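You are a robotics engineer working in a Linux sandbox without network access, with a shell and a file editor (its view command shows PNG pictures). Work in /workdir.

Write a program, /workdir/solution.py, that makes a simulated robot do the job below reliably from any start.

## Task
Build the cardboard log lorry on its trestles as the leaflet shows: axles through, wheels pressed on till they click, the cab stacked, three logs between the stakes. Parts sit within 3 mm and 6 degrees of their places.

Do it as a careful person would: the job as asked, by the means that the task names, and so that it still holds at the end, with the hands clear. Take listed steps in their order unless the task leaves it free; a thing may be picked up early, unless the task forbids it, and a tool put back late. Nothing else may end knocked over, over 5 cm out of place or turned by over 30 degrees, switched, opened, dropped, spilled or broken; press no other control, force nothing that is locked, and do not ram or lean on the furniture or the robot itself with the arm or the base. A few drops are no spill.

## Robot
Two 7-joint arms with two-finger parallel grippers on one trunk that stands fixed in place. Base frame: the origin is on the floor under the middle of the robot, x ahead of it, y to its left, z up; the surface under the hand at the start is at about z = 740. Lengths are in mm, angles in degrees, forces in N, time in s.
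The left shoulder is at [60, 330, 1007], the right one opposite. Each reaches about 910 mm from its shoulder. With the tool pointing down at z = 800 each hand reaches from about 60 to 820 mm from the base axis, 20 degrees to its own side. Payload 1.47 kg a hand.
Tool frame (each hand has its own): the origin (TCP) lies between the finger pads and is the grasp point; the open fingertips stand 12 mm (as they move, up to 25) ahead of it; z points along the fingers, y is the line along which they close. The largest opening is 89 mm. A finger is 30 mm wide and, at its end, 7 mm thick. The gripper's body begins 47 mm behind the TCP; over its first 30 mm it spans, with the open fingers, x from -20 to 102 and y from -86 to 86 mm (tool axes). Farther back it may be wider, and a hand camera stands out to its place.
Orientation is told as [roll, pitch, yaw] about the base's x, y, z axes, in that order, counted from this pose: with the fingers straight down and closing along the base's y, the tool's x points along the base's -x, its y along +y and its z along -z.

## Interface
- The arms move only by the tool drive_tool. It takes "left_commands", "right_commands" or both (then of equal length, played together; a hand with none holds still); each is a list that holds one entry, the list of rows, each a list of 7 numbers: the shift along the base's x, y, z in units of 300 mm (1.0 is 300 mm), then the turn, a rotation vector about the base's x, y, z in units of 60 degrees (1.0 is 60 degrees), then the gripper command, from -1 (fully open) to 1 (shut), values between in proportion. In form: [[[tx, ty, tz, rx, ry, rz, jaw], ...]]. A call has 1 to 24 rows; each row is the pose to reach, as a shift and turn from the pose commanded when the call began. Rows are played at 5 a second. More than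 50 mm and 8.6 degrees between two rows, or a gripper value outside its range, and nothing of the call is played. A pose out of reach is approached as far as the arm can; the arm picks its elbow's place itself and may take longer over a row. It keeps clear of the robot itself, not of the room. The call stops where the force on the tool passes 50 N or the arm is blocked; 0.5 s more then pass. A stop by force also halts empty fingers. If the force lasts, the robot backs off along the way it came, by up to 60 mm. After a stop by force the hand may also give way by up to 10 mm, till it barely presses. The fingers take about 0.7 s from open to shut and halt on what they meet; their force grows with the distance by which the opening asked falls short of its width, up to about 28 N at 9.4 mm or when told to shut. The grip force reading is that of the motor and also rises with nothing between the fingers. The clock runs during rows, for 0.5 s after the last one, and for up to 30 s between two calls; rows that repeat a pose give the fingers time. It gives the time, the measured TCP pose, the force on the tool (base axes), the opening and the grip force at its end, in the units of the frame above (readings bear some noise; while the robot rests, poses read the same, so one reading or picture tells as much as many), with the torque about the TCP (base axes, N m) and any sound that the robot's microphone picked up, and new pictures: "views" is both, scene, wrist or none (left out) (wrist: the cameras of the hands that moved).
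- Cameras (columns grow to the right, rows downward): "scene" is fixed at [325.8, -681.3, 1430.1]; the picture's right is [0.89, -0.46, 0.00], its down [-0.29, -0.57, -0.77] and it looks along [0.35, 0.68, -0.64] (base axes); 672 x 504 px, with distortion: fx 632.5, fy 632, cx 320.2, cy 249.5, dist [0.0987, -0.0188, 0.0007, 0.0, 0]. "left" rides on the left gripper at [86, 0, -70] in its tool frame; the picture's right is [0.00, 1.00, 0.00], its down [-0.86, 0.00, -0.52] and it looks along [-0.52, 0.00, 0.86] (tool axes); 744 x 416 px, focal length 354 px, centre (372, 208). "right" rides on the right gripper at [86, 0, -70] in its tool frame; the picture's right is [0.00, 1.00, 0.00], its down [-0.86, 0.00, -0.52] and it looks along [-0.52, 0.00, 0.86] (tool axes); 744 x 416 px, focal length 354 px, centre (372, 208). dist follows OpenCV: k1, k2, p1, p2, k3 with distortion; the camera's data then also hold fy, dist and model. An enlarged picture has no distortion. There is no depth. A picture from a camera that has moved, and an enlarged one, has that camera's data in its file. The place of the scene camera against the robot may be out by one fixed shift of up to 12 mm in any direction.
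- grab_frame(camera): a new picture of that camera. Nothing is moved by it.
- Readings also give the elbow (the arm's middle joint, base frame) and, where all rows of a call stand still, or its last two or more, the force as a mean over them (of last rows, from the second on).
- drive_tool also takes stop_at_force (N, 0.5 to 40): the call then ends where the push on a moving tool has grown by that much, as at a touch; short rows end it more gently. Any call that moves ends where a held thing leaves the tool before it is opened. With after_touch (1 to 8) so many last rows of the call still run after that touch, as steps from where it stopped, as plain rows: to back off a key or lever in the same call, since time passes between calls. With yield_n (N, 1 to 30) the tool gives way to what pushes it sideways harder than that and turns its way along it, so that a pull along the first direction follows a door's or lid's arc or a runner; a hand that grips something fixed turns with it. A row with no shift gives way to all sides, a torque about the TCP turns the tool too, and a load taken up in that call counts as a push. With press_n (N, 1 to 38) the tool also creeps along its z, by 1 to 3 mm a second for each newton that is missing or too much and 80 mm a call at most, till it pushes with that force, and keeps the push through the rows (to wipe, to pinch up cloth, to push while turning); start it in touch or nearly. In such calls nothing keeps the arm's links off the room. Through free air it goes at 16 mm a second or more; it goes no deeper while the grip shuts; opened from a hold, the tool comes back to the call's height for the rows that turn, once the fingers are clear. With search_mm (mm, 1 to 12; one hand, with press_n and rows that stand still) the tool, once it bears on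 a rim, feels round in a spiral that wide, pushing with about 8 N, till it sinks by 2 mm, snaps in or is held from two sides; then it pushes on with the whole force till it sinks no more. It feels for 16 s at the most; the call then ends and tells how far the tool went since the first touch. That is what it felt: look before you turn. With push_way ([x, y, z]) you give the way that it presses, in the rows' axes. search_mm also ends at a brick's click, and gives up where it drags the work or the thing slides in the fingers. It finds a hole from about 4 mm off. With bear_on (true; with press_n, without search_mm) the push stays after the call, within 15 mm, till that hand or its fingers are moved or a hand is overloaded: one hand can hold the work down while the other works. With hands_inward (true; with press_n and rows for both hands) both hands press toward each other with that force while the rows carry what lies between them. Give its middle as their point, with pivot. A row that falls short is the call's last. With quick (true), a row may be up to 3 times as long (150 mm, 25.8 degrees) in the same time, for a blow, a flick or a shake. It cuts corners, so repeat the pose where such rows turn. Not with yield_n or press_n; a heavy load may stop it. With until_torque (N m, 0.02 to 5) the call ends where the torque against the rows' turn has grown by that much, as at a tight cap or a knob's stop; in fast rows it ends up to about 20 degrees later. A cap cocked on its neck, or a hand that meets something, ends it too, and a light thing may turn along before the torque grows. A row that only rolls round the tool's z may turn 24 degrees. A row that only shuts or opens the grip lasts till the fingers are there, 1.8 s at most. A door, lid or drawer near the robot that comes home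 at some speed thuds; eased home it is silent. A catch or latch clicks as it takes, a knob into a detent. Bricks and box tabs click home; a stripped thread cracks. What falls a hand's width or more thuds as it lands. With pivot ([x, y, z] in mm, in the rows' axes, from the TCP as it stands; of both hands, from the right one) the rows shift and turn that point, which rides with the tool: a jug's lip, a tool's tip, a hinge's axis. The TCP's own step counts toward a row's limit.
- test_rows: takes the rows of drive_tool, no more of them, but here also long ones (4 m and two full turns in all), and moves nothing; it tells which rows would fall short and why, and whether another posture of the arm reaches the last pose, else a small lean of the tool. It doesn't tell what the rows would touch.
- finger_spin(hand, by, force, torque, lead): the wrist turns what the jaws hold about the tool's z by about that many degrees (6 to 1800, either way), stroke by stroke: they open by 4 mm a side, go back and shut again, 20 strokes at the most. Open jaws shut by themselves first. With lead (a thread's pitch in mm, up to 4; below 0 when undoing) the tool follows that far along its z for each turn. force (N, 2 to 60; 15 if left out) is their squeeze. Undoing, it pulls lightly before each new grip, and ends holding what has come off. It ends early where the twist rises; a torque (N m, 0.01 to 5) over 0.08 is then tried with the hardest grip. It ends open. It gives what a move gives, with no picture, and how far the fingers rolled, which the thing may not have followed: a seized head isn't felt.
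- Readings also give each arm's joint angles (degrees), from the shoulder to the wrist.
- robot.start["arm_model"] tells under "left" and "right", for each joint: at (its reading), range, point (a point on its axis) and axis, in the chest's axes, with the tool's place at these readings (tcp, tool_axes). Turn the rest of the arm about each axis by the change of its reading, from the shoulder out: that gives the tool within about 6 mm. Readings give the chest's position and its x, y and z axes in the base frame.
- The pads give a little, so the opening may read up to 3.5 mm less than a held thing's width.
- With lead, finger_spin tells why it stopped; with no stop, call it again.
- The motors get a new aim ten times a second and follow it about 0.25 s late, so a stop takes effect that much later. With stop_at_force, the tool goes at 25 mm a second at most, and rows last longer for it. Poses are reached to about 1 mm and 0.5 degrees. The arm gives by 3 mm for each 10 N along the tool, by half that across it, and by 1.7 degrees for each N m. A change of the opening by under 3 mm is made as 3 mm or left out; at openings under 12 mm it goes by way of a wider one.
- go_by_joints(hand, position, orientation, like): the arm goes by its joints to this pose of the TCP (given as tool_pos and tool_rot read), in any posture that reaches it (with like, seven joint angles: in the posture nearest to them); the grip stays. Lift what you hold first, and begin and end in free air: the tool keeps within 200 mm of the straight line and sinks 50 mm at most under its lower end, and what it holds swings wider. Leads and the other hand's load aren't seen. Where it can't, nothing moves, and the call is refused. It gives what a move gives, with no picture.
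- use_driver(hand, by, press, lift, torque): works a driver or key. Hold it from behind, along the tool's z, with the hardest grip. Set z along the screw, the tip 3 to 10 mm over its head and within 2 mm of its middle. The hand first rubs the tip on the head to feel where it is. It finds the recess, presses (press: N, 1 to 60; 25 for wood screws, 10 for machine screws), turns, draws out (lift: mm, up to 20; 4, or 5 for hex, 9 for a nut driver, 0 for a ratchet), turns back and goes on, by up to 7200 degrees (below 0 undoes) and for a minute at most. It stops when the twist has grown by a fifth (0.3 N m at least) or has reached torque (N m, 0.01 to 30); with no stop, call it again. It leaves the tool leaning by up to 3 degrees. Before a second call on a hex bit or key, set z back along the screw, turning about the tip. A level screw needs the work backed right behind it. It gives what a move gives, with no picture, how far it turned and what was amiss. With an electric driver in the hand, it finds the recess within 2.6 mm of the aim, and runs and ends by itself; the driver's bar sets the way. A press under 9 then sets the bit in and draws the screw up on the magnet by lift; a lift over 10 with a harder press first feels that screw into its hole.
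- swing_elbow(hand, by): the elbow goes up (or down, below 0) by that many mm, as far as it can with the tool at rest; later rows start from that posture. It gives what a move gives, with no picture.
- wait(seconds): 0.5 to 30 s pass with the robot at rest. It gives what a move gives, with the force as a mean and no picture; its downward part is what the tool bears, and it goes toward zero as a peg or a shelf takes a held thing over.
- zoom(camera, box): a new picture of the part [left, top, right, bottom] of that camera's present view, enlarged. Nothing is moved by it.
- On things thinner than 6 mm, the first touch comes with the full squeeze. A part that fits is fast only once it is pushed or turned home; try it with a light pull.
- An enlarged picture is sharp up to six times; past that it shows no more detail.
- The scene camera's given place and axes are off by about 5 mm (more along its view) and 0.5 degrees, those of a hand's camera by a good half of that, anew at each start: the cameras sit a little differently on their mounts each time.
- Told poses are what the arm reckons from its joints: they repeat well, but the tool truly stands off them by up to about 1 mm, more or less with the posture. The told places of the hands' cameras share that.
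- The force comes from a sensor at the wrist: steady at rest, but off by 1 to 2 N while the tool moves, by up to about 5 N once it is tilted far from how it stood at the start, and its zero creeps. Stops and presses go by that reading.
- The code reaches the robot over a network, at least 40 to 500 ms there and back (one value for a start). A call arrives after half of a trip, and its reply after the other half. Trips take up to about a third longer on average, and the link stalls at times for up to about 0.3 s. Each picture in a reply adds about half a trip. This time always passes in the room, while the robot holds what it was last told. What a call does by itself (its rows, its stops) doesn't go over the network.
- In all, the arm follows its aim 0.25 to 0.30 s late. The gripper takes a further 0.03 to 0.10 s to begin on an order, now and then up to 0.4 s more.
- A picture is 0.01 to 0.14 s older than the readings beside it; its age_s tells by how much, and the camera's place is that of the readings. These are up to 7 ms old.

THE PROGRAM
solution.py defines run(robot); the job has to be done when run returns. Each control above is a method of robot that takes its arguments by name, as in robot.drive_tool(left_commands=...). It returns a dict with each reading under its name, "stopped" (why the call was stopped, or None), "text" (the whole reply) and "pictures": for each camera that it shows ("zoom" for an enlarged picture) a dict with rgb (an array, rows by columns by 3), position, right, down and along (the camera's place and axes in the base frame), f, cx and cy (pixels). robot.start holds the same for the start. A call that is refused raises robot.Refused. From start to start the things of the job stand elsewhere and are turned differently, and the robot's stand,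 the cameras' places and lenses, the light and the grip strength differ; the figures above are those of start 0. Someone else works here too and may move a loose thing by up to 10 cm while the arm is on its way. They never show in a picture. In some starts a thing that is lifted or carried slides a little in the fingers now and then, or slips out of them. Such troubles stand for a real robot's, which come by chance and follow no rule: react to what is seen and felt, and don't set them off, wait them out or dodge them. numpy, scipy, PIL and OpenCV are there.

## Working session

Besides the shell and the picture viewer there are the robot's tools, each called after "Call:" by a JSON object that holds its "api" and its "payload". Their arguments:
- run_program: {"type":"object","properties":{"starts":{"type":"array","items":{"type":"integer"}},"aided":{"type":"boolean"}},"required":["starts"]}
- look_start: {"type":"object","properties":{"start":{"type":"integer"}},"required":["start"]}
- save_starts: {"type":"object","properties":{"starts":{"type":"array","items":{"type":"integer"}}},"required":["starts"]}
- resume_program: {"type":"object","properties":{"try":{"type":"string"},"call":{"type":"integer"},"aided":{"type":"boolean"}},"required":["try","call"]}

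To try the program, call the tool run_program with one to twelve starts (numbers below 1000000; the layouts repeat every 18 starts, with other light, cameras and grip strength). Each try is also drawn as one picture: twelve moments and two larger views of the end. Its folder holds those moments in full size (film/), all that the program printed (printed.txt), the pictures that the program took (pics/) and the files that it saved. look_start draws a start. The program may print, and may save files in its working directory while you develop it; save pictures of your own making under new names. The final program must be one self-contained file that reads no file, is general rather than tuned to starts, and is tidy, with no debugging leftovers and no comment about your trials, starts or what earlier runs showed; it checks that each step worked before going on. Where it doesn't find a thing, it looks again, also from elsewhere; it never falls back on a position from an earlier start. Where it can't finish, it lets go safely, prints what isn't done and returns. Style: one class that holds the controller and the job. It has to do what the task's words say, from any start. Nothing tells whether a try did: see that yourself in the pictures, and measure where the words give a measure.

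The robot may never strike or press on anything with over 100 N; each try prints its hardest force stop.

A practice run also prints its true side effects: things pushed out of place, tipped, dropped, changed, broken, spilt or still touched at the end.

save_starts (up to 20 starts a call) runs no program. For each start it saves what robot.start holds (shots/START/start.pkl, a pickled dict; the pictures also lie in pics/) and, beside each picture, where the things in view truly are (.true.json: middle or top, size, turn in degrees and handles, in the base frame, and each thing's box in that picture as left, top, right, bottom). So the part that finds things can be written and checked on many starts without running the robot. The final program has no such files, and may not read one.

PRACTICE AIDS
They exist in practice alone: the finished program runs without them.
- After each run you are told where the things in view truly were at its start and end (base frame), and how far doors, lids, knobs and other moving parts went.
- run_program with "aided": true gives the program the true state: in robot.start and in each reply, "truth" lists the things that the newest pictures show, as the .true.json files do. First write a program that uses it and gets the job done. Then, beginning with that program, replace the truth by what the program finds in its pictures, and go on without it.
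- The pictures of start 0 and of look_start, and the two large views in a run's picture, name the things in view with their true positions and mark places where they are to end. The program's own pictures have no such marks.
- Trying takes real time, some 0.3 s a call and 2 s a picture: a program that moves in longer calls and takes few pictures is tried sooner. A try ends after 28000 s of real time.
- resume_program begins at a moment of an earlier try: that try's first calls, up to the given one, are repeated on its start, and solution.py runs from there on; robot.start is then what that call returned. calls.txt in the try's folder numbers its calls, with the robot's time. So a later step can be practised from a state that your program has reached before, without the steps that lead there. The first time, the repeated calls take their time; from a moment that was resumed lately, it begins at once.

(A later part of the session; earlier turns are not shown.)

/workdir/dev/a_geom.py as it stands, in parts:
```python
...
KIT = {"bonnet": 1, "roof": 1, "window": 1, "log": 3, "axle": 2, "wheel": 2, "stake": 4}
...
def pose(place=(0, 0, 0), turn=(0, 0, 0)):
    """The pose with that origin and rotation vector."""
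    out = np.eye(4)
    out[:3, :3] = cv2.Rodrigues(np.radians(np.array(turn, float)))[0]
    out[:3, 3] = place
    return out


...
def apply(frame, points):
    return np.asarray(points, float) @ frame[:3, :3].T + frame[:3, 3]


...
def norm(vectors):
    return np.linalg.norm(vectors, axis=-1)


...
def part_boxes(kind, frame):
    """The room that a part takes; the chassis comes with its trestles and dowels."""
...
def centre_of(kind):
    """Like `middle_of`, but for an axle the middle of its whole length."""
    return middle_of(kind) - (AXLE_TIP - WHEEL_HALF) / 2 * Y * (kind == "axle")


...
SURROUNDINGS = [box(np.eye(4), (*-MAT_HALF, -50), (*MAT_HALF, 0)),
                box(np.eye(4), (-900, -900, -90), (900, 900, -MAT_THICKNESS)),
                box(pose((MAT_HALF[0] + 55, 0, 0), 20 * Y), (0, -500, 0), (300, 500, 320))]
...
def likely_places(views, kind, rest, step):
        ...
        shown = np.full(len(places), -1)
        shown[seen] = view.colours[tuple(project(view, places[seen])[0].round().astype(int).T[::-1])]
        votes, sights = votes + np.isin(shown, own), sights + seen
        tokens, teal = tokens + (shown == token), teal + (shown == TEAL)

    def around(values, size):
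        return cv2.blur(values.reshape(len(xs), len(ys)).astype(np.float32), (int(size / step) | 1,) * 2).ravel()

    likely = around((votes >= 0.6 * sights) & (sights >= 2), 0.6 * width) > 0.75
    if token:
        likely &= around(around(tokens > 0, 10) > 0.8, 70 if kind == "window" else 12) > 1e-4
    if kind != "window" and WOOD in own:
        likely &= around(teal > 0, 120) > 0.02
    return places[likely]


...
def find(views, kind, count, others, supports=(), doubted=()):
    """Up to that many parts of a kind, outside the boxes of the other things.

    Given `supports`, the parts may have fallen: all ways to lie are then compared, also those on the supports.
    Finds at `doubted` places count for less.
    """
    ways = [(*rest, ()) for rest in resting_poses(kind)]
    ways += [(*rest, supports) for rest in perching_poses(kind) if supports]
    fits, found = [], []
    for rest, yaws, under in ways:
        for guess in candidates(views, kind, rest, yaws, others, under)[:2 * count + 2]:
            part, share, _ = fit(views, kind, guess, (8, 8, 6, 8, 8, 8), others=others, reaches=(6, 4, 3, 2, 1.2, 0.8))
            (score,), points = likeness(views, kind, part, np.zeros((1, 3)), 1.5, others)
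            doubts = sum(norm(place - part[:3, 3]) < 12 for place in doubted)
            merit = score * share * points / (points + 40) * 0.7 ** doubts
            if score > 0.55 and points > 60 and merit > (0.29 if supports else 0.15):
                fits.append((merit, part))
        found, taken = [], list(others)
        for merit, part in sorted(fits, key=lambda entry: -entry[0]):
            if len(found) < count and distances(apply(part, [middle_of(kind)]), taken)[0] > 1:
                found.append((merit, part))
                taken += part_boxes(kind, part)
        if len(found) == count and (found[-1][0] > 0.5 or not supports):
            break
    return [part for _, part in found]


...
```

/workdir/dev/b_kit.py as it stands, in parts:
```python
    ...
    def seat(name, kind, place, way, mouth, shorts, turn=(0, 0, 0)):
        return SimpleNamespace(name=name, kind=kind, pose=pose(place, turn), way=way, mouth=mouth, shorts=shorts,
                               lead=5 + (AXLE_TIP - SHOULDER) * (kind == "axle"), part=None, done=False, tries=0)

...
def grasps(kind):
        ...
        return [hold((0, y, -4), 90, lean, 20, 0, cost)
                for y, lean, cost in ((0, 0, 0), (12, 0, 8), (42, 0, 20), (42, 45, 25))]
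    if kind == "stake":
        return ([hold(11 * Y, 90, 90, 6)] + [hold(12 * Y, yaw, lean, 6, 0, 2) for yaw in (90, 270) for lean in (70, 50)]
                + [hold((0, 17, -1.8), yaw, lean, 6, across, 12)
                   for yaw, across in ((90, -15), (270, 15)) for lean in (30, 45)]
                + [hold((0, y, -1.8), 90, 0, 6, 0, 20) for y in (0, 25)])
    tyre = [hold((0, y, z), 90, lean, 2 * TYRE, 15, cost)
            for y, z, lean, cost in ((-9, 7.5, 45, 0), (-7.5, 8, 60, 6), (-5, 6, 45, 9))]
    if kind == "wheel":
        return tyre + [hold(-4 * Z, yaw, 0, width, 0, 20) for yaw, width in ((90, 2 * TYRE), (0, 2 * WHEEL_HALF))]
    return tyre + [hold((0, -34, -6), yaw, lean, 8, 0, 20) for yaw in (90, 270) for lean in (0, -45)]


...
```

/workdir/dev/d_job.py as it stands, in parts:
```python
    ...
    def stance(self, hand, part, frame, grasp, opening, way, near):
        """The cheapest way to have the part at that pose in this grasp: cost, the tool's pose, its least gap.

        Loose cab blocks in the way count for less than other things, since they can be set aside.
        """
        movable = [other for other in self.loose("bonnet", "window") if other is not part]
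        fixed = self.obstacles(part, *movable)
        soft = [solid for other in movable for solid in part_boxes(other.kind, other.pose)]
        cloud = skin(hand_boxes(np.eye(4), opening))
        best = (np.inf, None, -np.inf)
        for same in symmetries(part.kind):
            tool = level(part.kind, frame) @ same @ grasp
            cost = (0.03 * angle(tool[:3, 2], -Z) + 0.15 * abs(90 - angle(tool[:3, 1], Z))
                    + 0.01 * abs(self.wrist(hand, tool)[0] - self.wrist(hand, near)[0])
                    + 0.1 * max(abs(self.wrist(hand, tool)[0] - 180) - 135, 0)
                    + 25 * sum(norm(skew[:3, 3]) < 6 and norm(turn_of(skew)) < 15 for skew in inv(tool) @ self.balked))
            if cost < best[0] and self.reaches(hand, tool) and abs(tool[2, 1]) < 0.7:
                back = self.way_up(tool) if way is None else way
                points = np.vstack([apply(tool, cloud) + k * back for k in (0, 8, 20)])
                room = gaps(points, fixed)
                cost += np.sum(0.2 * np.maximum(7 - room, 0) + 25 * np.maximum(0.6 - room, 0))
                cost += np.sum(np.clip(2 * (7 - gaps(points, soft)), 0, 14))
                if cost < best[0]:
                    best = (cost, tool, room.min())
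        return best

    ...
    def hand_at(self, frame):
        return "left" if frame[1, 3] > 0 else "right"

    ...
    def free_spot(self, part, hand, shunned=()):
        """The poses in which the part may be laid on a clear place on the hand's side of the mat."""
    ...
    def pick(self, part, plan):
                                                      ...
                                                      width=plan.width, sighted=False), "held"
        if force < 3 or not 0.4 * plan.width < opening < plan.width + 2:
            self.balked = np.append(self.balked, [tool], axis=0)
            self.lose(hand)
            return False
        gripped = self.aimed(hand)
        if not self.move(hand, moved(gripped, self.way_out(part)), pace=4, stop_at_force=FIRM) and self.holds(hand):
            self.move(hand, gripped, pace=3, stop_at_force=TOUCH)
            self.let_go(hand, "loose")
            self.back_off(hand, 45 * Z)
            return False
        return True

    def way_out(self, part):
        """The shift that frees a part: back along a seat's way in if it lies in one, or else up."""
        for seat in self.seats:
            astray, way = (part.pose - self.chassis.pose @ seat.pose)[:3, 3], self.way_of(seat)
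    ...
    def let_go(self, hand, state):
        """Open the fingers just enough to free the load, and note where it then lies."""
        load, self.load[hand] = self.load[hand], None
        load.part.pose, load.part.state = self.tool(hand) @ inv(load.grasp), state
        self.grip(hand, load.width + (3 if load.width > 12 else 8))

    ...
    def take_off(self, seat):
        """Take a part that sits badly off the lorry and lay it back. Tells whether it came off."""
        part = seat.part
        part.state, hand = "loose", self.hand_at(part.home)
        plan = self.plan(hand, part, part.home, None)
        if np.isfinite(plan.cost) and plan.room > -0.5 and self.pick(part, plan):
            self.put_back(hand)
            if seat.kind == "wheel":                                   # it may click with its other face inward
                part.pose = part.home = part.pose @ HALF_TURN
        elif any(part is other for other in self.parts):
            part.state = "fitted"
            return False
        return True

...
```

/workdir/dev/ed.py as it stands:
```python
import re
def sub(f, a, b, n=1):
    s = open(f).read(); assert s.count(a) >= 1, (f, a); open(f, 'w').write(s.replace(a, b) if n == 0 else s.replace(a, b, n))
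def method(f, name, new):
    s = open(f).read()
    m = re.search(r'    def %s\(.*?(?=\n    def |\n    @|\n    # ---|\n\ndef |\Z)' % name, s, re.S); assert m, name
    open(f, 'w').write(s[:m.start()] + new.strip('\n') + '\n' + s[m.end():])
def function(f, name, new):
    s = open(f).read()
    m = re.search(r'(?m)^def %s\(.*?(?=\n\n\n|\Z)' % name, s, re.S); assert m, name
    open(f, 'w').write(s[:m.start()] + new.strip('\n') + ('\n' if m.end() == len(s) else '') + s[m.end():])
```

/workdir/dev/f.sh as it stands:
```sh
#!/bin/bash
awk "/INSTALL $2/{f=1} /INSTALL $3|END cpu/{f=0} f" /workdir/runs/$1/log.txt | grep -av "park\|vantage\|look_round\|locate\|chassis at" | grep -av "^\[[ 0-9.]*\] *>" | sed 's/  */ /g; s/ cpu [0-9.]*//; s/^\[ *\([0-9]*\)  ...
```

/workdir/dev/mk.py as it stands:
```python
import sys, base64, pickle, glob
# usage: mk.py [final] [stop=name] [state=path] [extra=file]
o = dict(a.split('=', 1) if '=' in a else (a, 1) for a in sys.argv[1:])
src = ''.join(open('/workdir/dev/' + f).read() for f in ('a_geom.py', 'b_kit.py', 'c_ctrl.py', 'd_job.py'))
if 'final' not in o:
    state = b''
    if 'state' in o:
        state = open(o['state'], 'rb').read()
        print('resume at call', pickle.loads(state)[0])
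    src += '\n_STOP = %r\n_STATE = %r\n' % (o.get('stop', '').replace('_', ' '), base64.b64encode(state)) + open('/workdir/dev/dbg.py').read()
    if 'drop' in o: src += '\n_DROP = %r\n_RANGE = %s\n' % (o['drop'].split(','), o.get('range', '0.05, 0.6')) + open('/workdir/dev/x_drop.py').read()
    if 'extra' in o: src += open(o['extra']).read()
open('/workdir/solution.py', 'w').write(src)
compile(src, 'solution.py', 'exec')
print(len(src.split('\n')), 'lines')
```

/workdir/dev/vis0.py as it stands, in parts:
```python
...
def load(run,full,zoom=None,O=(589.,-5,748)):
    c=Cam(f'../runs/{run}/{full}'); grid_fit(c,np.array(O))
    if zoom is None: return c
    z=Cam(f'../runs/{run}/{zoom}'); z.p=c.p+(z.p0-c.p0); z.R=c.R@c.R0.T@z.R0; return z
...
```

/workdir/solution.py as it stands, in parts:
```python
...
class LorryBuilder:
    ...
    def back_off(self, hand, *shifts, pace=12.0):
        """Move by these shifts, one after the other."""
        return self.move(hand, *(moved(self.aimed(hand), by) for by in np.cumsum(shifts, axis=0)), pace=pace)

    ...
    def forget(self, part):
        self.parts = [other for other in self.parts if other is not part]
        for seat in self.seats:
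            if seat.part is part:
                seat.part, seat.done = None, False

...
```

```bash
cd /workdir/dev && cp a_geom.py a_geom_36.py && cat > e37.py <<'EOF'
from ed import *
sub('d_job.py', '''                cost += np.sum(0.2 * np.maximum(7 - room, 0) + 25 * np.maximum(0.6 - room, 0))
''', '''                cost += np.sum(0.2 * np.maximum(7 - room, 0) + 25 * np.maximum(0.6 - room, 0))
                cost += 10 * np.clip(2 - room[:-len(SURROUNDINGS)].min(), 0, 2) * (way is None)
''')
sub('a_geom.py', '''    fits, found = [], []
    for rest, yaws, under in ways:''', '''    fits, found, overlap = [], [], 4.5 if kind == "wheel" else -1     # a wheel may sit on an axle
    for rest, yaws, under in ways:''')
sub('a_geom.py', 'taken)[0] > 1:', 'taken)[0] > -overlap:')
sub('a_geom.py', '0.6 * width) > 0.75\n', '0.6 * width) > (0.5 if kind == "stake" else 0.75)\n')
sub('a_geom.py', 'others, under)[:2 * count + 2]:', 'others, under)[:2 * count + (2 if under else 6)]:')
sub('d_job.py', '''            self.let_go(hand, "loose")
            self.back_off(hand, 45 * Z)
            return False
        return True
''', '''            self.let_go(hand, "loose")
            self.back_off(hand, 45 * Z)
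            if all(seat.part is not part for seat in self.seats):      # what holds fast may be no part at all
                self.doubted.append(part.pose[:3, 3])
                self.forget(part)
            return False
        return True
''')
EOF
python e37.py && python mk.py final && awk 'length>120' ../solution.py; cat t_sum.py; ls *.pkl | head; cat > t_stock2.py <<'EOF'
import pickle, sys, glob, time
from multiprocessing import Pool
exec(open(sys.argv[1]).read()); exec(open('b_kit.py').read())
def one(f):
    vs, miss, new, chassis, parts, holders, world = pickle.load(open(f, 'rb'))
    for v in vs: v.rgb = v.rgb.astype(np.float32)
    things = [s for p in [chassis] + parts if p.state != 'held' for s in part_boxes(p.kind, p.pose)]
    out = []
    for kind in miss:
        if kind not in sys.argv[3].split(','): continue
        t = time.process_time()
        n = KIT[kind] - sum(p.kind == kind for p in parts)
        got = find(vs, kind, n, things, things + holders)
        tr = [t_[1] for t_ in new if t_[0] == kind]
        errs = [min([norm(apply(g, centre_of(kind)) - p) for p in tr], default=999) for g in got]
        out.append((f[8:], kind, len(tr), [round(float(e)) for e in errs], round(time.process_time() - t)))
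    return out
if __name__ == '__main__':
    cv2.setNumThreads(1)
    fs = sorted(sum((glob.glob('../runs/' + g) for g in sys.argv[4:]), []))
    res = sum(Pool().map(one, fs, 1), [])
    pickle.dump(res, open(sys.argv[2], 'wb'))
    for k in sys.argv[3].split(','):
        r_ = [r for r in res if r[1] == k]
        print(k, len(r_), 'good', sum(any(e < 9 for e in r[3]) for r in r_), 'false', sum(any(e >= 9 for e in r[3]) for r in r_), 'none', sum(r[2] > 0 and not r[3] for r in r_), 'max t', max([r[4] for r in r_], default=0))
EOF
ls -d ../runs/*/stock01.pkl | tr '\n' ' '
```

```text
1798 lines
import pickle, sys, collections
res = pickle.load(open(sys.argv[1], 'rb'))
# group consecutive looks for the same lost part
groups = collections.OrderedDict()
for f, kind, ntrue, errs, t in res:
    vs = None
    _, miss, new, *_ = pickle.load(open('../runs/' + f, 'rb'))
    for tr in new:
        if tr[0] == kind:
            key = (f.split('/')[0], kind, tuple((tr[1] / 15).round().astype(int)))
            groups.setdefault(key, [tr, []])[1].append((f[-6:-4], errs))
bad = [(k, v) for k, v in groups.items() if not any(e < 9 for _, errs in v[1] for e in errs)]
print(len(groups), 'lost parts,', len(bad), 'never found')
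for k, (tr, l) in bad: print(k[0], k[1], tr[1].round().astype(int).tolist(), 'tilt', tr[3], l[:4])
../runs/024_start10/stock01.pkl ../runs/024_start3/stock01.pkl ../runs/024_start7/stock01.pkl ../runs/024_start9/stock01.pkl ../runs/026_start11/stock01.pkl ../runs/026_start17/stock01.pkl ../runs/026_start3/stock01.pkl ../runs/026_start7/stock01.pkl ../runs/049_start81/stock01.pkl ../runs/051_start70/stock01.pkl ../runs/051_start73/stock01.pkl ../runs/051_start75/stock01.pkl ../runs/051_start78/stock01.pkl ../runs/052_start71/stock01.pkl ../runs/052_start73/stock01.pkl ../runs/052_start76/stock01.pkl ../runs/052_start81/stock01.pkl ls: cannot access '*.pkl': No such file or directory
```

```bash
cd /workdir/dev && (time python t_stock2.py a_geom.py /tmp/new.pkl stake,wheel,axle,log "026_*/stock*.pkl" "05[12]_*/stock*.pkl"; python t_sum.py /tmp/new.pkl; time python t_stock2.py bak51/a_geom.py /tmp/old.pkl stake,wheel,axle,log "026_*/stock*.pkl" "05[12]_*/stock*.pkl"; python t_sum.py /tmp/old.pkl) 2>&1 | grep -v "^$\|^user\|^sys"
```

```text
Still running in the background as job /tmp/bash_jobs.1000/d454d9c75c9e (pid 15866).
```

```bash
cat /tmp/bash_jobs.1000/d454d9c75c9e/stdout; cat /tmp/bash_jobs.1000/d454d9c75c9e/rc 2>/dev/null; ls -la /tmp/new.pkl /tmp/old.pkl 2>&1; ps aux | grep t_stock2 | head -4 | cut -c1-160
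```

```text
ls: cannot access '/tmp/new.pkl': No such file or directory
ls: cannot access '/tmp/old.pkl': No such file or directory
agent    16219  0.0  0.0   4320  2640 ?        S    13:18   0:00 grep t_stock2
```

```bash
ls -la /tmp/new.pkl /tmp/old.pkl 2>&1; cd /workdir/dev; [ -f /tmp/new.pkl ] && python t_sum.py /tmp/new.pkl && python -c "
import pickle
res=pickle.load(open('/tmp/new.pkl','rb'))
for k in 'stake wheel axle log'.split():
    r_=[r for r in res if r[1]==k]
    print(k, len(r_), 'good', sum(any(e < 9 for e in r[3]) for r in r_), 'false', sum(any(e >= 9 for e in r[3]) for r in r_), 'none', sum(r[2] > 0 and not r[3] for r in r_), 'max t', max([r[4] for r in r_], default=0))
"
```

```text
ls: cannot access '/tmp/old.pkl': No such file or directory
-rw-r--r-- 1 agent agent 8787 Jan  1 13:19 /tmp/new.pkl
119 lost parts, 4 never found
051_start73 log [66, -4, 86] tilt 74 [('20', []), ('21', []), ('22', []), ('23', [])]
051_start73 log [68, -3, 87] tilt 74 [('25', [])]
052_start73 wheel [88, -40, 23] tilt 90 [('10', [])]
052_start81 stake [8, -93, 25] tilt 0 [('14', [286])]
stake 81 good 58 false 19 none 4 max t 72
wheel 34 good 28 false 0 none 6 max t 10
axle 41 good 34 false 0 none 7 max t 63
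log 39 good 32 false 0 none 7 max t 19
```

```bash
cat /tmp/bash_jobs.1000/d454d9c75c9e/stdout; cd /workdir/dev; python -c "
import pickle
for f in ('new','old'):
    try: res=pickle.load(open(f'/tmp/{f}.pkl','rb'))
    except Exception as e: print(e); continue
    print(f, [(r[0][:3]+r[0][9:11]+'/'+r[0][-6:-4], r[2], r[3]) for r in res if r[1]=='stake' and any(e>=9 for e in r[3])])
"
```

```text
stake 81 good 58 false 19 none 4 max t 72
wheel 34 good 28 false 0 none 6 max t 10
axle 41 good 34 false 0 none 7 max t 63
log 39 good 32 false 0 none 7 max t 19
real	27m50.518s
119 lost parts, 4 never found
051_start73 log [66, -4, 86] tilt 74 [('20', []), ('21', []), ('22', []), ('23', [])]
051_start73 log [68, -3, 87] tilt 74 [('25', [])]
052_start73 wheel [88, -40, 23] tilt 90 [('10', [])]
052_start81 stake [8, -93, 25] tilt 0 [('14', [286])]
stake 81 good 49 false 20 none 12 max t 70
wheel 34 good 22 false 0 none 12 max t 9
axle 41 good 30 false 2 none 9 max t 40
log 39 good 32 false 0 none 7 max t 19
real	30m36.650s
119 lost parts, 8 never found
051_start73 log [66, -4, 86] tilt 74 [('20', []), ('21', []), ('22', []), ('23', [])]
051_start73 log [68, -3, 87] tilt 74 [('25', [])]
052_start71 wheel [87, -41, 22] tilt 90 [('05', []), ('07', []), ('08', []), ('09', [])]
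052_start71 wheel [88, -40, 23] tilt 90 [('06', [])]
052_start71 stake [-38, -81, 25] tilt 0 [('16', [175]), ('17', []), ('18', [140])]
052_start73 wheel [85, -40, 22] tilt 90 [('05', []), ('06', []), ('07', []), ('08', [])]
052_start73 wheel [88, -40, 23] tilt 90 [('10', [])]
052_start81 stake [8, -93, 25] tilt 0 [('14', [])]
new [('02611/20', 1, [260]), ('05271/18', 1, [140]), ('05276/09', 1, [186]), ('05276/11', 1, [79]), ('05276/12', 1, [277]), ('05276/13', 1, [333]), ('05276/14', 1, [83]), ('05276/15', 1, [78]), ('05276/16', 1, [83]), ('05276/19', 1, [278]), ('05276/21', 1, [275]), ('05276/22', 1, [22]), ('05276/25', 1, [264]), ('05276/27', 1, [272]), ('05276/29', 1, [272]), ('05276/31', 1, [267]), ('05276/33', 1, [270]), ('05276/35', 1, [271]), ('05281/14', 1, [286])]
old [('02611/14', 1, [122]), ('02611/15', 2, [84]), ('02611/20', 1, [120]), ('0267//09', 1, [290]), ('05271/16', 1, [175]), ('05271/18', 1, [140]), ('05276/09', 1, [12]), ('05276/12', 1, [277]), ('05276/13', 1, [350]), ('05276/14', 1, [91]), ('05276/16', 1, [83]), ('05276/19', 1, [279]), ('05276/21', 1, [276]), ('05276/22', 1, [22]), ('05276/25', 1, [271]), ('05276/27', 1, [270]), ('05276/29', 1, [270]), ('05276/31', 1, [267]), ('05276/33', 1, [275]), ('05276/35', 1, [271])]
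```

```bash
cd /workdir/dev && grep -a "DROP wheel" ../runs/052_start73/log.txt; python mk.py state=../runs/052_start71/state_rear_wheel.pkl drop=wheel range=0.5,0.55 stop=bonnet
```

```text
[ 142  307.3]   DROP wheel [  19.4  -158.53   62.08] 2 15
[ 203  415.2]   DROP wheel [  94.54 -148.38   64.15] 4 12
resume at call 210
2027 lines
```

Call:
{"api": "resume_program", "payload": {"try": "052_start71", "call": 210, "aided": true}}

```text
start 71: the program ran to its end; ended at 892 s after 393 calls; force stops 0; side effects: none; picture: runs/053_start71/film.png
truly, at the start (base frame, mm): wheel axle middle [609.0, 147.0, 770.0], turned -90.0 degrees; wheel axle middle [684.0, 147.0, 770.0], turned -90.0 degrees; bonnet middle [650.0, -276.0, 759.0], turned -5.0 degrees; window block middle [452.0, -365.0, 758.0], turned -179.0 degrees; cab roof middle [519.0, -325.0, 760.0], turned -90.0 degrees; stake middle [537.0, -180.0, 773.0], turned -90.0 degrees; stake middle [537.0, -224.0, 773.0], turned -90.0 degrees; stake middle [493.0, -180.0, 773.0], turned -90.0 degrees; stake middle [493.0, -224.0, 773.0], turned -90.0 degrees; log middle [517.0, 245.0, 761.0], turned -90.0 degrees; log middle [517.0, 180.0, 761.0], turned -90.0 degrees; log middle [517.0, 115.0, 761.0], turned -90.0 degrees; wheel middle [609.0, -214.0, 770.0], turned 61.0 degrees; wheel middle [684.0, -214.0, 770.0], turned 61.0 degrees; lorry chassis middle [614.0, -55.0, 803.0], turned -90.0 degrees; lorry board middle [589.0, -55.0, 763.0], turned -90.0 degrees
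truly, at the end (base frame, mm): wheel axle middle [552.0, -54.0, 771.0], turned 179.0 degrees; wheel axle middle [676.0, -56.0, 771.0], turned 179.0 degrees; bonnet middle [650.0, -294.0, 759.0], turned 0.0 degrees; window block middle [452.0, -365.0, 758.0], turned -179.0 degrees; cab roof middle [519.0, -325.0, 760.0], turned -90.0 degrees; stake middle [538.0, -180.0, 773.0], turned -90.0 degrees; stake middle [538.0, -224.0, 773.0], turned -90.0 degrees; stake middle [494.0, -180.0, 773.0], turned -90.0 degrees; stake middle [494.0, -224.0, 773.0], turned -90.0 degrees; log middle [518.0, 245.0, 761.0], turned -90.0 degrees; log middle [518.0, 180.0, 761.0], turned -90.0 degrees; log middle [517.0, 115.0, 761.0], turned -88.0 degrees; wheel middle [552.0, -93.0, 771.0], turned -1.0 degrees; wheel middle [676.0, -96.0, 771.0], turned 179.0 degrees; lorry chassis middle [614.0, -55.0, 803.0], turned -91.0 degrees; lorry board middle [590.0, -55.0, 763.0], turned -90.0 degrees
Stopped: stop
Not done: bonnet, window, roof, stake 1, stake 2, stake 3, stake 4, log 1, log 2, log 3
```

```bash
cd /workdir/dev && ./f.sh 053_start71 "rear wheel" "bonnet" | grep -a "pick\|press_wheel\|take_off\|TRUE\|find\|lay_down\|= check\|= insert" | cut -c1-150 | head -60
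```

```text
211 pick wheel[ 95. -158.9 21.9] plan(right 3.9 w44 room 4.6 pick y-90 l45 put y-90 l45)
218 = pick True
221 = insert False
232 TRUE ['wheel'] [('wheel', [92.0, -154.0, 16.0], 92.0, 180)]
232 find wheel 2.5s [([90.9, -154.0, 15.1], -96.0, 89.9)]
232 pick wheel[ 90.9 -154. 15.1] plan(right 25.7 w44 room 2.8 pick y110 l30 put y-90 l59)
239 = pick True
258 = insert True
258 press_wheel right rear wheel
280 = press_wheel False
283 = check True
283 press_wheel right rear wheel
304 = press_wheel False
307 = check True
307 take_off rear wheel
307 pick wheel[ 86.6 -40.8 23.6] plan(right 44.0 w44 room 0.2 pick y-97 l60 put y-40 l30)
313 = pick False
313 = take_off True
322 TRUE ['wheel'] [('wheel', [88.0, -40.0, 22.0], 179.0, 90)]
322 find wheel 0.3s [([86.6, -40.6, 22.4], -0.7, 0.7)]
322 pick wheel[ 86.6 -40.6 22.4] plan(right 32.2 w44 room 0.5 pick y-91 l44 put y-91 l44)
329 = pick True
346 = insert True
346 press_wheel right rear wheel
368 = press_wheel False
377 = check True
377 press_wheel right rear wheel
399 = press_wheel False
402 = check True
402 take_off rear wheel
402 pick wheel[ 86.6 -39.6 23.5] plan(right 69.3 w44 room 0.2 pick y-90 l45 put y-91 l44)
408 = pick False
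408 = take_off True
418 TRUE ['wheel'] [('wheel', [87.0, -38.0, 22.0], 180.0, 90)]
418 find wheel 5.3s [([86.5, -39.2, 22.2], 178.8, 0.7)]
418 = plan_aside plan(right 95.1 w44 room -1.3 pick y-100 l48 put y-90 l45)
418 pick wheel[ 86.5 -39.2 22.2] plan(right 96.1 w44 room -0.8 pick y-91 l44 put y-90 l44)
424 = pick False
433 TRUE ['wheel'] [('wheel', [88.0, -39.0, 22.0], 180.0, 90)]
433 find wheel 4.4s []
443 TRUE ['wheel'] [('wheel', [87.0, -39.0, 22.0], 180.0, 90)]
443 find wheel 5.1s [([86.4, -39.1, 22.2], -0.2, 1.4)]
443 = plan_aside plan(right 79.6 w44 room -1.1 pick y-99 l47 put y-90 l45)
443 pick wheel[ 86.4 -39.1 22.2] plan(right 83.7 w44 room -1.1 pick y-99 l47 put y-99 l48)
450 = pick True
475 = insert True
475 press_wheel right rear wheel
497 = press_wheel False
500 = check True
500 press_wheel right rear wheel
521 = press_wheel False
524 = check True
524 take_off rear wheel
524 pick wheel[ 86.4 -40.7 23.6] plan(right 120.2 w44 room -0.0 pick y-99 l48 put y-99 l47)
531 = pick True
531 lay_down right list1
531 = lay_down False
531 lay_down right list1
536 = lay_down True
536 = take_off True
```

```bash
cd /workdir/dev && python - <<'EOF'
from ed import *
sub('b_kit.py', '(-7.5, 8, 60, 6), (-5, 6, 45, 9))]', '(-7.5, 8, 60, 6), (-5, 6, 45, 9), (-2, 3, 45, 12))]')
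EOF
python mk.py state=../runs/052_start71/state_rear_wheel.pkl drop=wheel range=0.5,0.55 stop=bonnet
```

```text
resume at call 210
2027 lines
```

Call:
{"api": "resume_program", "payload": {"try": "052_start71", "call": 210, "aided": true}}

```text
start 71: the program ran to its end; ended at 948 s after 398 calls; force stops 0; side effects: none; picture: runs/054_start71/film.png
truly, at the start (base frame, mm): wheel axle middle [609.0, 147.0, 770.0], turned -90.0 degrees; wheel axle middle [684.0, 147.0, 770.0], turned -90.0 degrees; bonnet middle [650.0, -276.0, 759.0], turned -5.0 degrees; window block middle [452.0, -365.0, 758.0], turned -179.0 degrees; cab roof middle [519.0, -325.0, 760.0], turned -90.0 degrees; stake middle [537.0, -180.0, 773.0], turned -90.0 degrees; stake middle [537.0, -224.0, 773.0], turned -90.0 degrees; stake middle [493.0, -180.0, 773.0], turned -90.0 degrees; stake middle [493.0, -224.0, 773.0], turned -90.0 degrees; log middle [517.0, 245.0, 761.0], turned -90.0 degrees; log middle [517.0, 180.0, 761.0], turned -90.0 degrees; log middle [517.0, 115.0, 761.0], turned -90.0 degrees; wheel middle [609.0, -214.0, 770.0], turned 61.0 degrees; wheel middle [684.0, -214.0, 770.0], turned 61.0 degrees; lorry chassis middle [614.0, -55.0, 803.0], turned -90.0 degrees; lorry board middle [589.0, -55.0, 763.0], turned -90.0 degrees
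truly, at the end (base frame, mm): wheel axle middle [553.0, -55.0, 771.0], turned -180.0 degrees; wheel axle middle [677.0, -55.0, 771.0], turned -179.0 degrees; bonnet middle [649.0, -295.0, 759.0], turned 0.0 degrees; window block middle [452.0, -366.0, 758.0], turned -179.0 degrees; cab roof middle [519.0, -326.0, 760.0], turned -90.0 degrees; log middle [518.0, 244.0, 761.0], turned -90.0 degrees; log middle [518.0, 179.0, 761.0], turned -90.0 degrees; log middle [517.0, 114.0, 761.0], turned -88.0 degrees; wheel middle [553.0, -95.0, 771.0], turned 0.0 degrees; wheel middle [682.0, -207.0, 764.0], turned -122.0 degrees; lorry chassis middle [615.0, -56.0, 803.0], turned -90.0 degrees; lorry board middle [589.0, -56.0, 763.0], turned -90.0 degrees
FAILED no wheel was found
Stopped: stop
Not done: bonnet, window, roof, stake 1, stake 2, stake 3, stake 4, log 1, log 2, log 3
```

```bash
cd /workdir/dev && ./f.sh 054_start71 "rear wheel" "bonnet" | grep -a "pick\|press_wheel\|take_off\|TRUE\|find\|lay_down\|= check\|= insert" | cut -c1-150 | head -60
```

```text
211 pick wheel[ 95. -158.9 21.9] plan(right 3.9 w44 room 4.6 pick y-90 l45 put y-90 l45)
218 = pick True
221 = insert False
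232 TRUE ['wheel'] [('wheel', [93.0, -153.0, 16.0], 93.0, 180)]
232 find wheel 2.1s [([91.6, -152.5, 15.3], 54.1, 90.1)]
232 pick wheel[ 91.6 -152.5 15.3] plan(right 25.6 w44 room 3.2 pick y110 l30 put y-90 l59)
239 = pick True
258 = insert True
258 press_wheel right rear wheel
280 = press_wheel False
283 = check True
283 press_wheel right rear wheel
304 = press_wheel False
307 = check True
307 take_off rear wheel
307 pick wheel[ 86.1 -40.3 23.6] plan(right 24.5 w44 room 3.3 pick y-91 l45 put y-0 l45)
314 = pick True
314 lay_down right list1
319 = lay_down True
319 = take_off True
339 TRUE ['wheel'] [('wheel', [94.0, -152.0, 16.0], -9.0, 180)]
339 find wheel 4.3s [([92.5, -152.0, 15.1], 36.1, 89.6)]
339 pick wheel[ 92.5 -152. 15.1] plan(right 25.6 w44 room 2.9 pick y110 l30 put y-91 l59)
346 = pick True
365 = insert True
365 press_wheel right rear wheel
389 = press_wheel False
392 = check True
392 press_wheel right rear wheel
414 = press_wheel False
417 = check True
417 take_off rear wheel
417 pick wheel[ 86.2 -41.4 23.5] plan(right 32.0 w44 room 4.4 pick y-91 l45 put y110 l45)
424 = pick True
424 lay_down right list1
429 = lay_down True
429 = take_off True
450 TRUE ['wheel'] [('wheel', [94.0, -152.0, 16.0], -122.0, 180)]
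450 find wheel 5.1s [([92.5, -151.8, 15.2], 0.0, 89.7)]
450 pick wheel[ 92.5 -151.8 15.2] plan(right 25.4 w44 room 3.2 pick y110 l30 put y-90 l59)
457 = pick True
478 = insert True
478 press_wheel right rear wheel
499 = press_wheel False
502 = check True
502 press_wheel right rear wheel
523 = press_wheel False
526 = check True
526 take_off rear wheel
526 pick wheel[ 86.4 -40.6 23.6] plan(right 32.0 w44 room 3.9 pick y-91 l45 put y110 l45)
533 = pick True
533 lay_down right list1
539 = lay_down True
539 = take_off True
559 TRUE ['wheel'] [('wheel', [94.0, -151.0, 16.0], -122.0, 180)]
559 find wheel 4.7s []
569 TRUE ['wheel'] [('wheel', [93.0, -151.0, 17.0], -122.0, 180)]
569 find wheel 5.0s []
579 TRUE ['wheel'] [('wheel', [92.0, -151.0, 16.0], -122.0, 180)]
579 find wheel 4.3s []
```

```bash
cd /workdir/dev && python - <<'EOF'
from ed import *
sub('d_job.py', '''        part.state, hand = "loose", self.hand_at(part.home)
''', '''        part.state, hand = "loose", self.hand_at(part.home)
        if seat.kind == "wheel":                                       # on its tyre, it can be taken from either side
            part.home = self.free_spot(part, hand)[0]
''')
EOF
python mk.py state=../runs/052_start71/state_rear_wheel.pkl drop=wheel range=0.5,0.55 stop=bonnet
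```

```text
resume at call 210
2029 lines
```

Call:
{"api": "resume_program", "payload": {"try": "052_start71", "call": 210, "aided": true}}

```text
start 71: the program ran to its end; ended at 609 s after 193 calls; force stops 0; side effects: none; picture: runs/055_start71/film.png
truly, at the start (base frame, mm): wheel axle middle [609.0, 147.0, 770.0], turned -90.0 degrees; wheel axle middle [684.0, 147.0, 770.0], turned -90.0 degrees; bonnet middle [650.0, -276.0, 759.0], turned -5.0 degrees; window block middle [452.0, -365.0, 758.0], turned -179.0 degrees; cab roof middle [519.0, -325.0, 760.0], turned -90.0 degrees; stake middle [537.0, -180.0, 773.0], turned -90.0 degrees; stake middle [537.0, -224.0, 773.0], turned -90.0 degrees; stake middle [493.0, -180.0, 773.0], turned -90.0 degrees; stake middle [493.0, -224.0, 773.0], turned -90.0 degrees; log middle [517.0, 245.0, 761.0], turned -90.0 degrees; log middle [517.0, 180.0, 761.0], turned -90.0 degrees; log middle [517.0, 115.0, 761.0], turned -90.0 degrees; wheel middle [609.0, -214.0, 770.0], turned 61.0 degrees; wheel middle [684.0, -214.0, 770.0], turned 61.0 degrees; lorry chassis middle [614.0, -55.0, 803.0], turned -90.0 degrees; lorry board middle [589.0, -55.0, 763.0], turned -90.0 degrees
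truly, at the end (base frame, mm): wheel axle middle [552.0, -54.0, 771.0], turned 179.0 degrees; wheel axle middle [676.0, -57.0, 771.0], turned 179.0 degrees; bonnet middle [649.0, -294.0, 759.0], turned 0.0 degrees; window block middle [452.0, -365.0, 758.0], turned -179.0 degrees; cab roof middle [519.0, -325.0, 760.0], turned -90.0 degrees; stake middle [537.0, -180.0, 773.0], turned -90.0 degrees; stake middle [537.0, -224.0, 773.0], turned -90.0 degrees; stake middle [493.0, -180.0, 773.0], turned -90.0 degrees; stake middle [493.0, -224.0, 773.0], turned -90.0 degrees; log middle [517.0, 245.0, 761.0], turned -90.0 degrees; log middle [517.0, 180.0, 761.0], turned -90.0 degrees; log middle [517.0, 115.0, 761.0], turned -88.0 degrees; wheel middle [551.0, -93.0, 771.0], turned -1.0 degrees; wheel middle [675.0, -96.0, 771.0], turned -1.0 degrees; lorry chassis middle [614.0, -55.0, 803.0], turned -91.0 degrees; lorry board middle [589.0, -55.0, 763.0], turned -90.0 degrees
Stopped: stop
Not done: bonnet, window, roof, stake 1, stake 2, stake 3, stake 4, log 1, log 2, log 3
```

```bash
cd /workdir/dev && ./f.sh 055_start71 "rear wheel" "bonnet" | grep -a "pick\|press_wheel\|take_off\|TRUE\|find\|lay_down\|= check\|= insert" | cut -c1-150 | head -60
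```

```text
211 pick wheel[ 95. -158.9 21.9] plan(right 3.9 w44 room 4.6 pick y-90 l45 put y-90 l45)
218 = pick True
221 = insert False
232 TRUE ['wheel'] [('wheel', [93.0, -155.0, 16.0], 96.0, 180)]
232 find wheel 0.8s [([91.6, -154.6, 15.1], 0.0, 89.9)]
232 pick wheel[ 91.6 -154.6 15.1] plan(right 25.6 w44 room 3.1 pick y110 l30 put y-90 l59)
239 = pick True
240 = insert False
251 TRUE ['wheel'] [('wheel', [62.0, -76.0, 22.0], 166.0, 90)]
251 find wheel 0.6s [([61.4, -76.4, 22.1], 165.5, 0.5)]
251 pick wheel[ 61.4 -76.4 22.1] plan(right 5.0 w44 room 9.4 pick y-105 l45 put y-90 l44)
258 = pick True
277 = insert True
277 press_wheel right rear wheel
299 = press_wheel False
302 = check True
302 press_wheel right rear wheel
323 = press_wheel False
326 = check True
326 take_off rear wheel
326 pick wheel[ 86.7 -39.1 23.6] plan(right 26.6 w44 room 3.2 pick y-90 l45 put y-90 l45)
333 = pick True
333 lay_down right list1
338 = lay_down True
338 = take_off True
347 = plan_aside plan(right 22.8 w44 room 20.5 pick y90 l0 put y-90 l0)
347 set_aside wheel[ 30.4 -90. 23.2] plan(right 22.8 w44 room 20.5 pick y90 l0 put y-90 l0)
347 pick wheel[ 30.4 -90. 23.2] plan(right 22.8 w44 room 20.5 pick y90 l0 put y-90 l0)
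354 = pick True
354 lay_down right list1
360 = lay_down True
360 pick wheel[ 10.3 -90. 23.6] plan(right 4.3 w44 room 2.7 pick y-90 l45 put y-90 l44)
367 = pick True
386 = insert True
386 press_wheel right rear wheel
401 = press_wheel True
```

```bash
cd /workdir/dev && mkdir -p bak55 && cp a_geom.py b_kit.py c_ctrl.py d_job.py bak55/ && python mk.py final && cp ../solution.py bak55/solution_final.py && awk 'length>120' ../solution.py; python -m pyflakes ../solution.py 2>&1 | head; tail -12 ../solution.py; grep -n "open(\|pickle\|log(\|truth\|print(" ../solution.py | grep -v "np.log"
```

```text
1800 lines
python3.13: No module named pyflakes
        for hand in SIDE:
            if self.load[hand]:
                self.put_back(hand)
            self.park(hand)
        undone = [seat.name for seat in self.seats if not seat.done]
        print("Not done: " + ", ".join(undone) if undone else "The lorry is built.")
        if self.cracks:
            print("A crack was heard: a part may be broken.")


def run(robot):
    LorryBuilder(robot).build()
1604:    def nudge_log(self, seat):
1702:                self.nudge_log(seat)
1787:            print("Stopped:", trouble)
1793:        print("Not done: " + ", ".join(undone) if undone else "The lorry is built.")
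1795:            print("A crack was heard: a part may be broken.")
```

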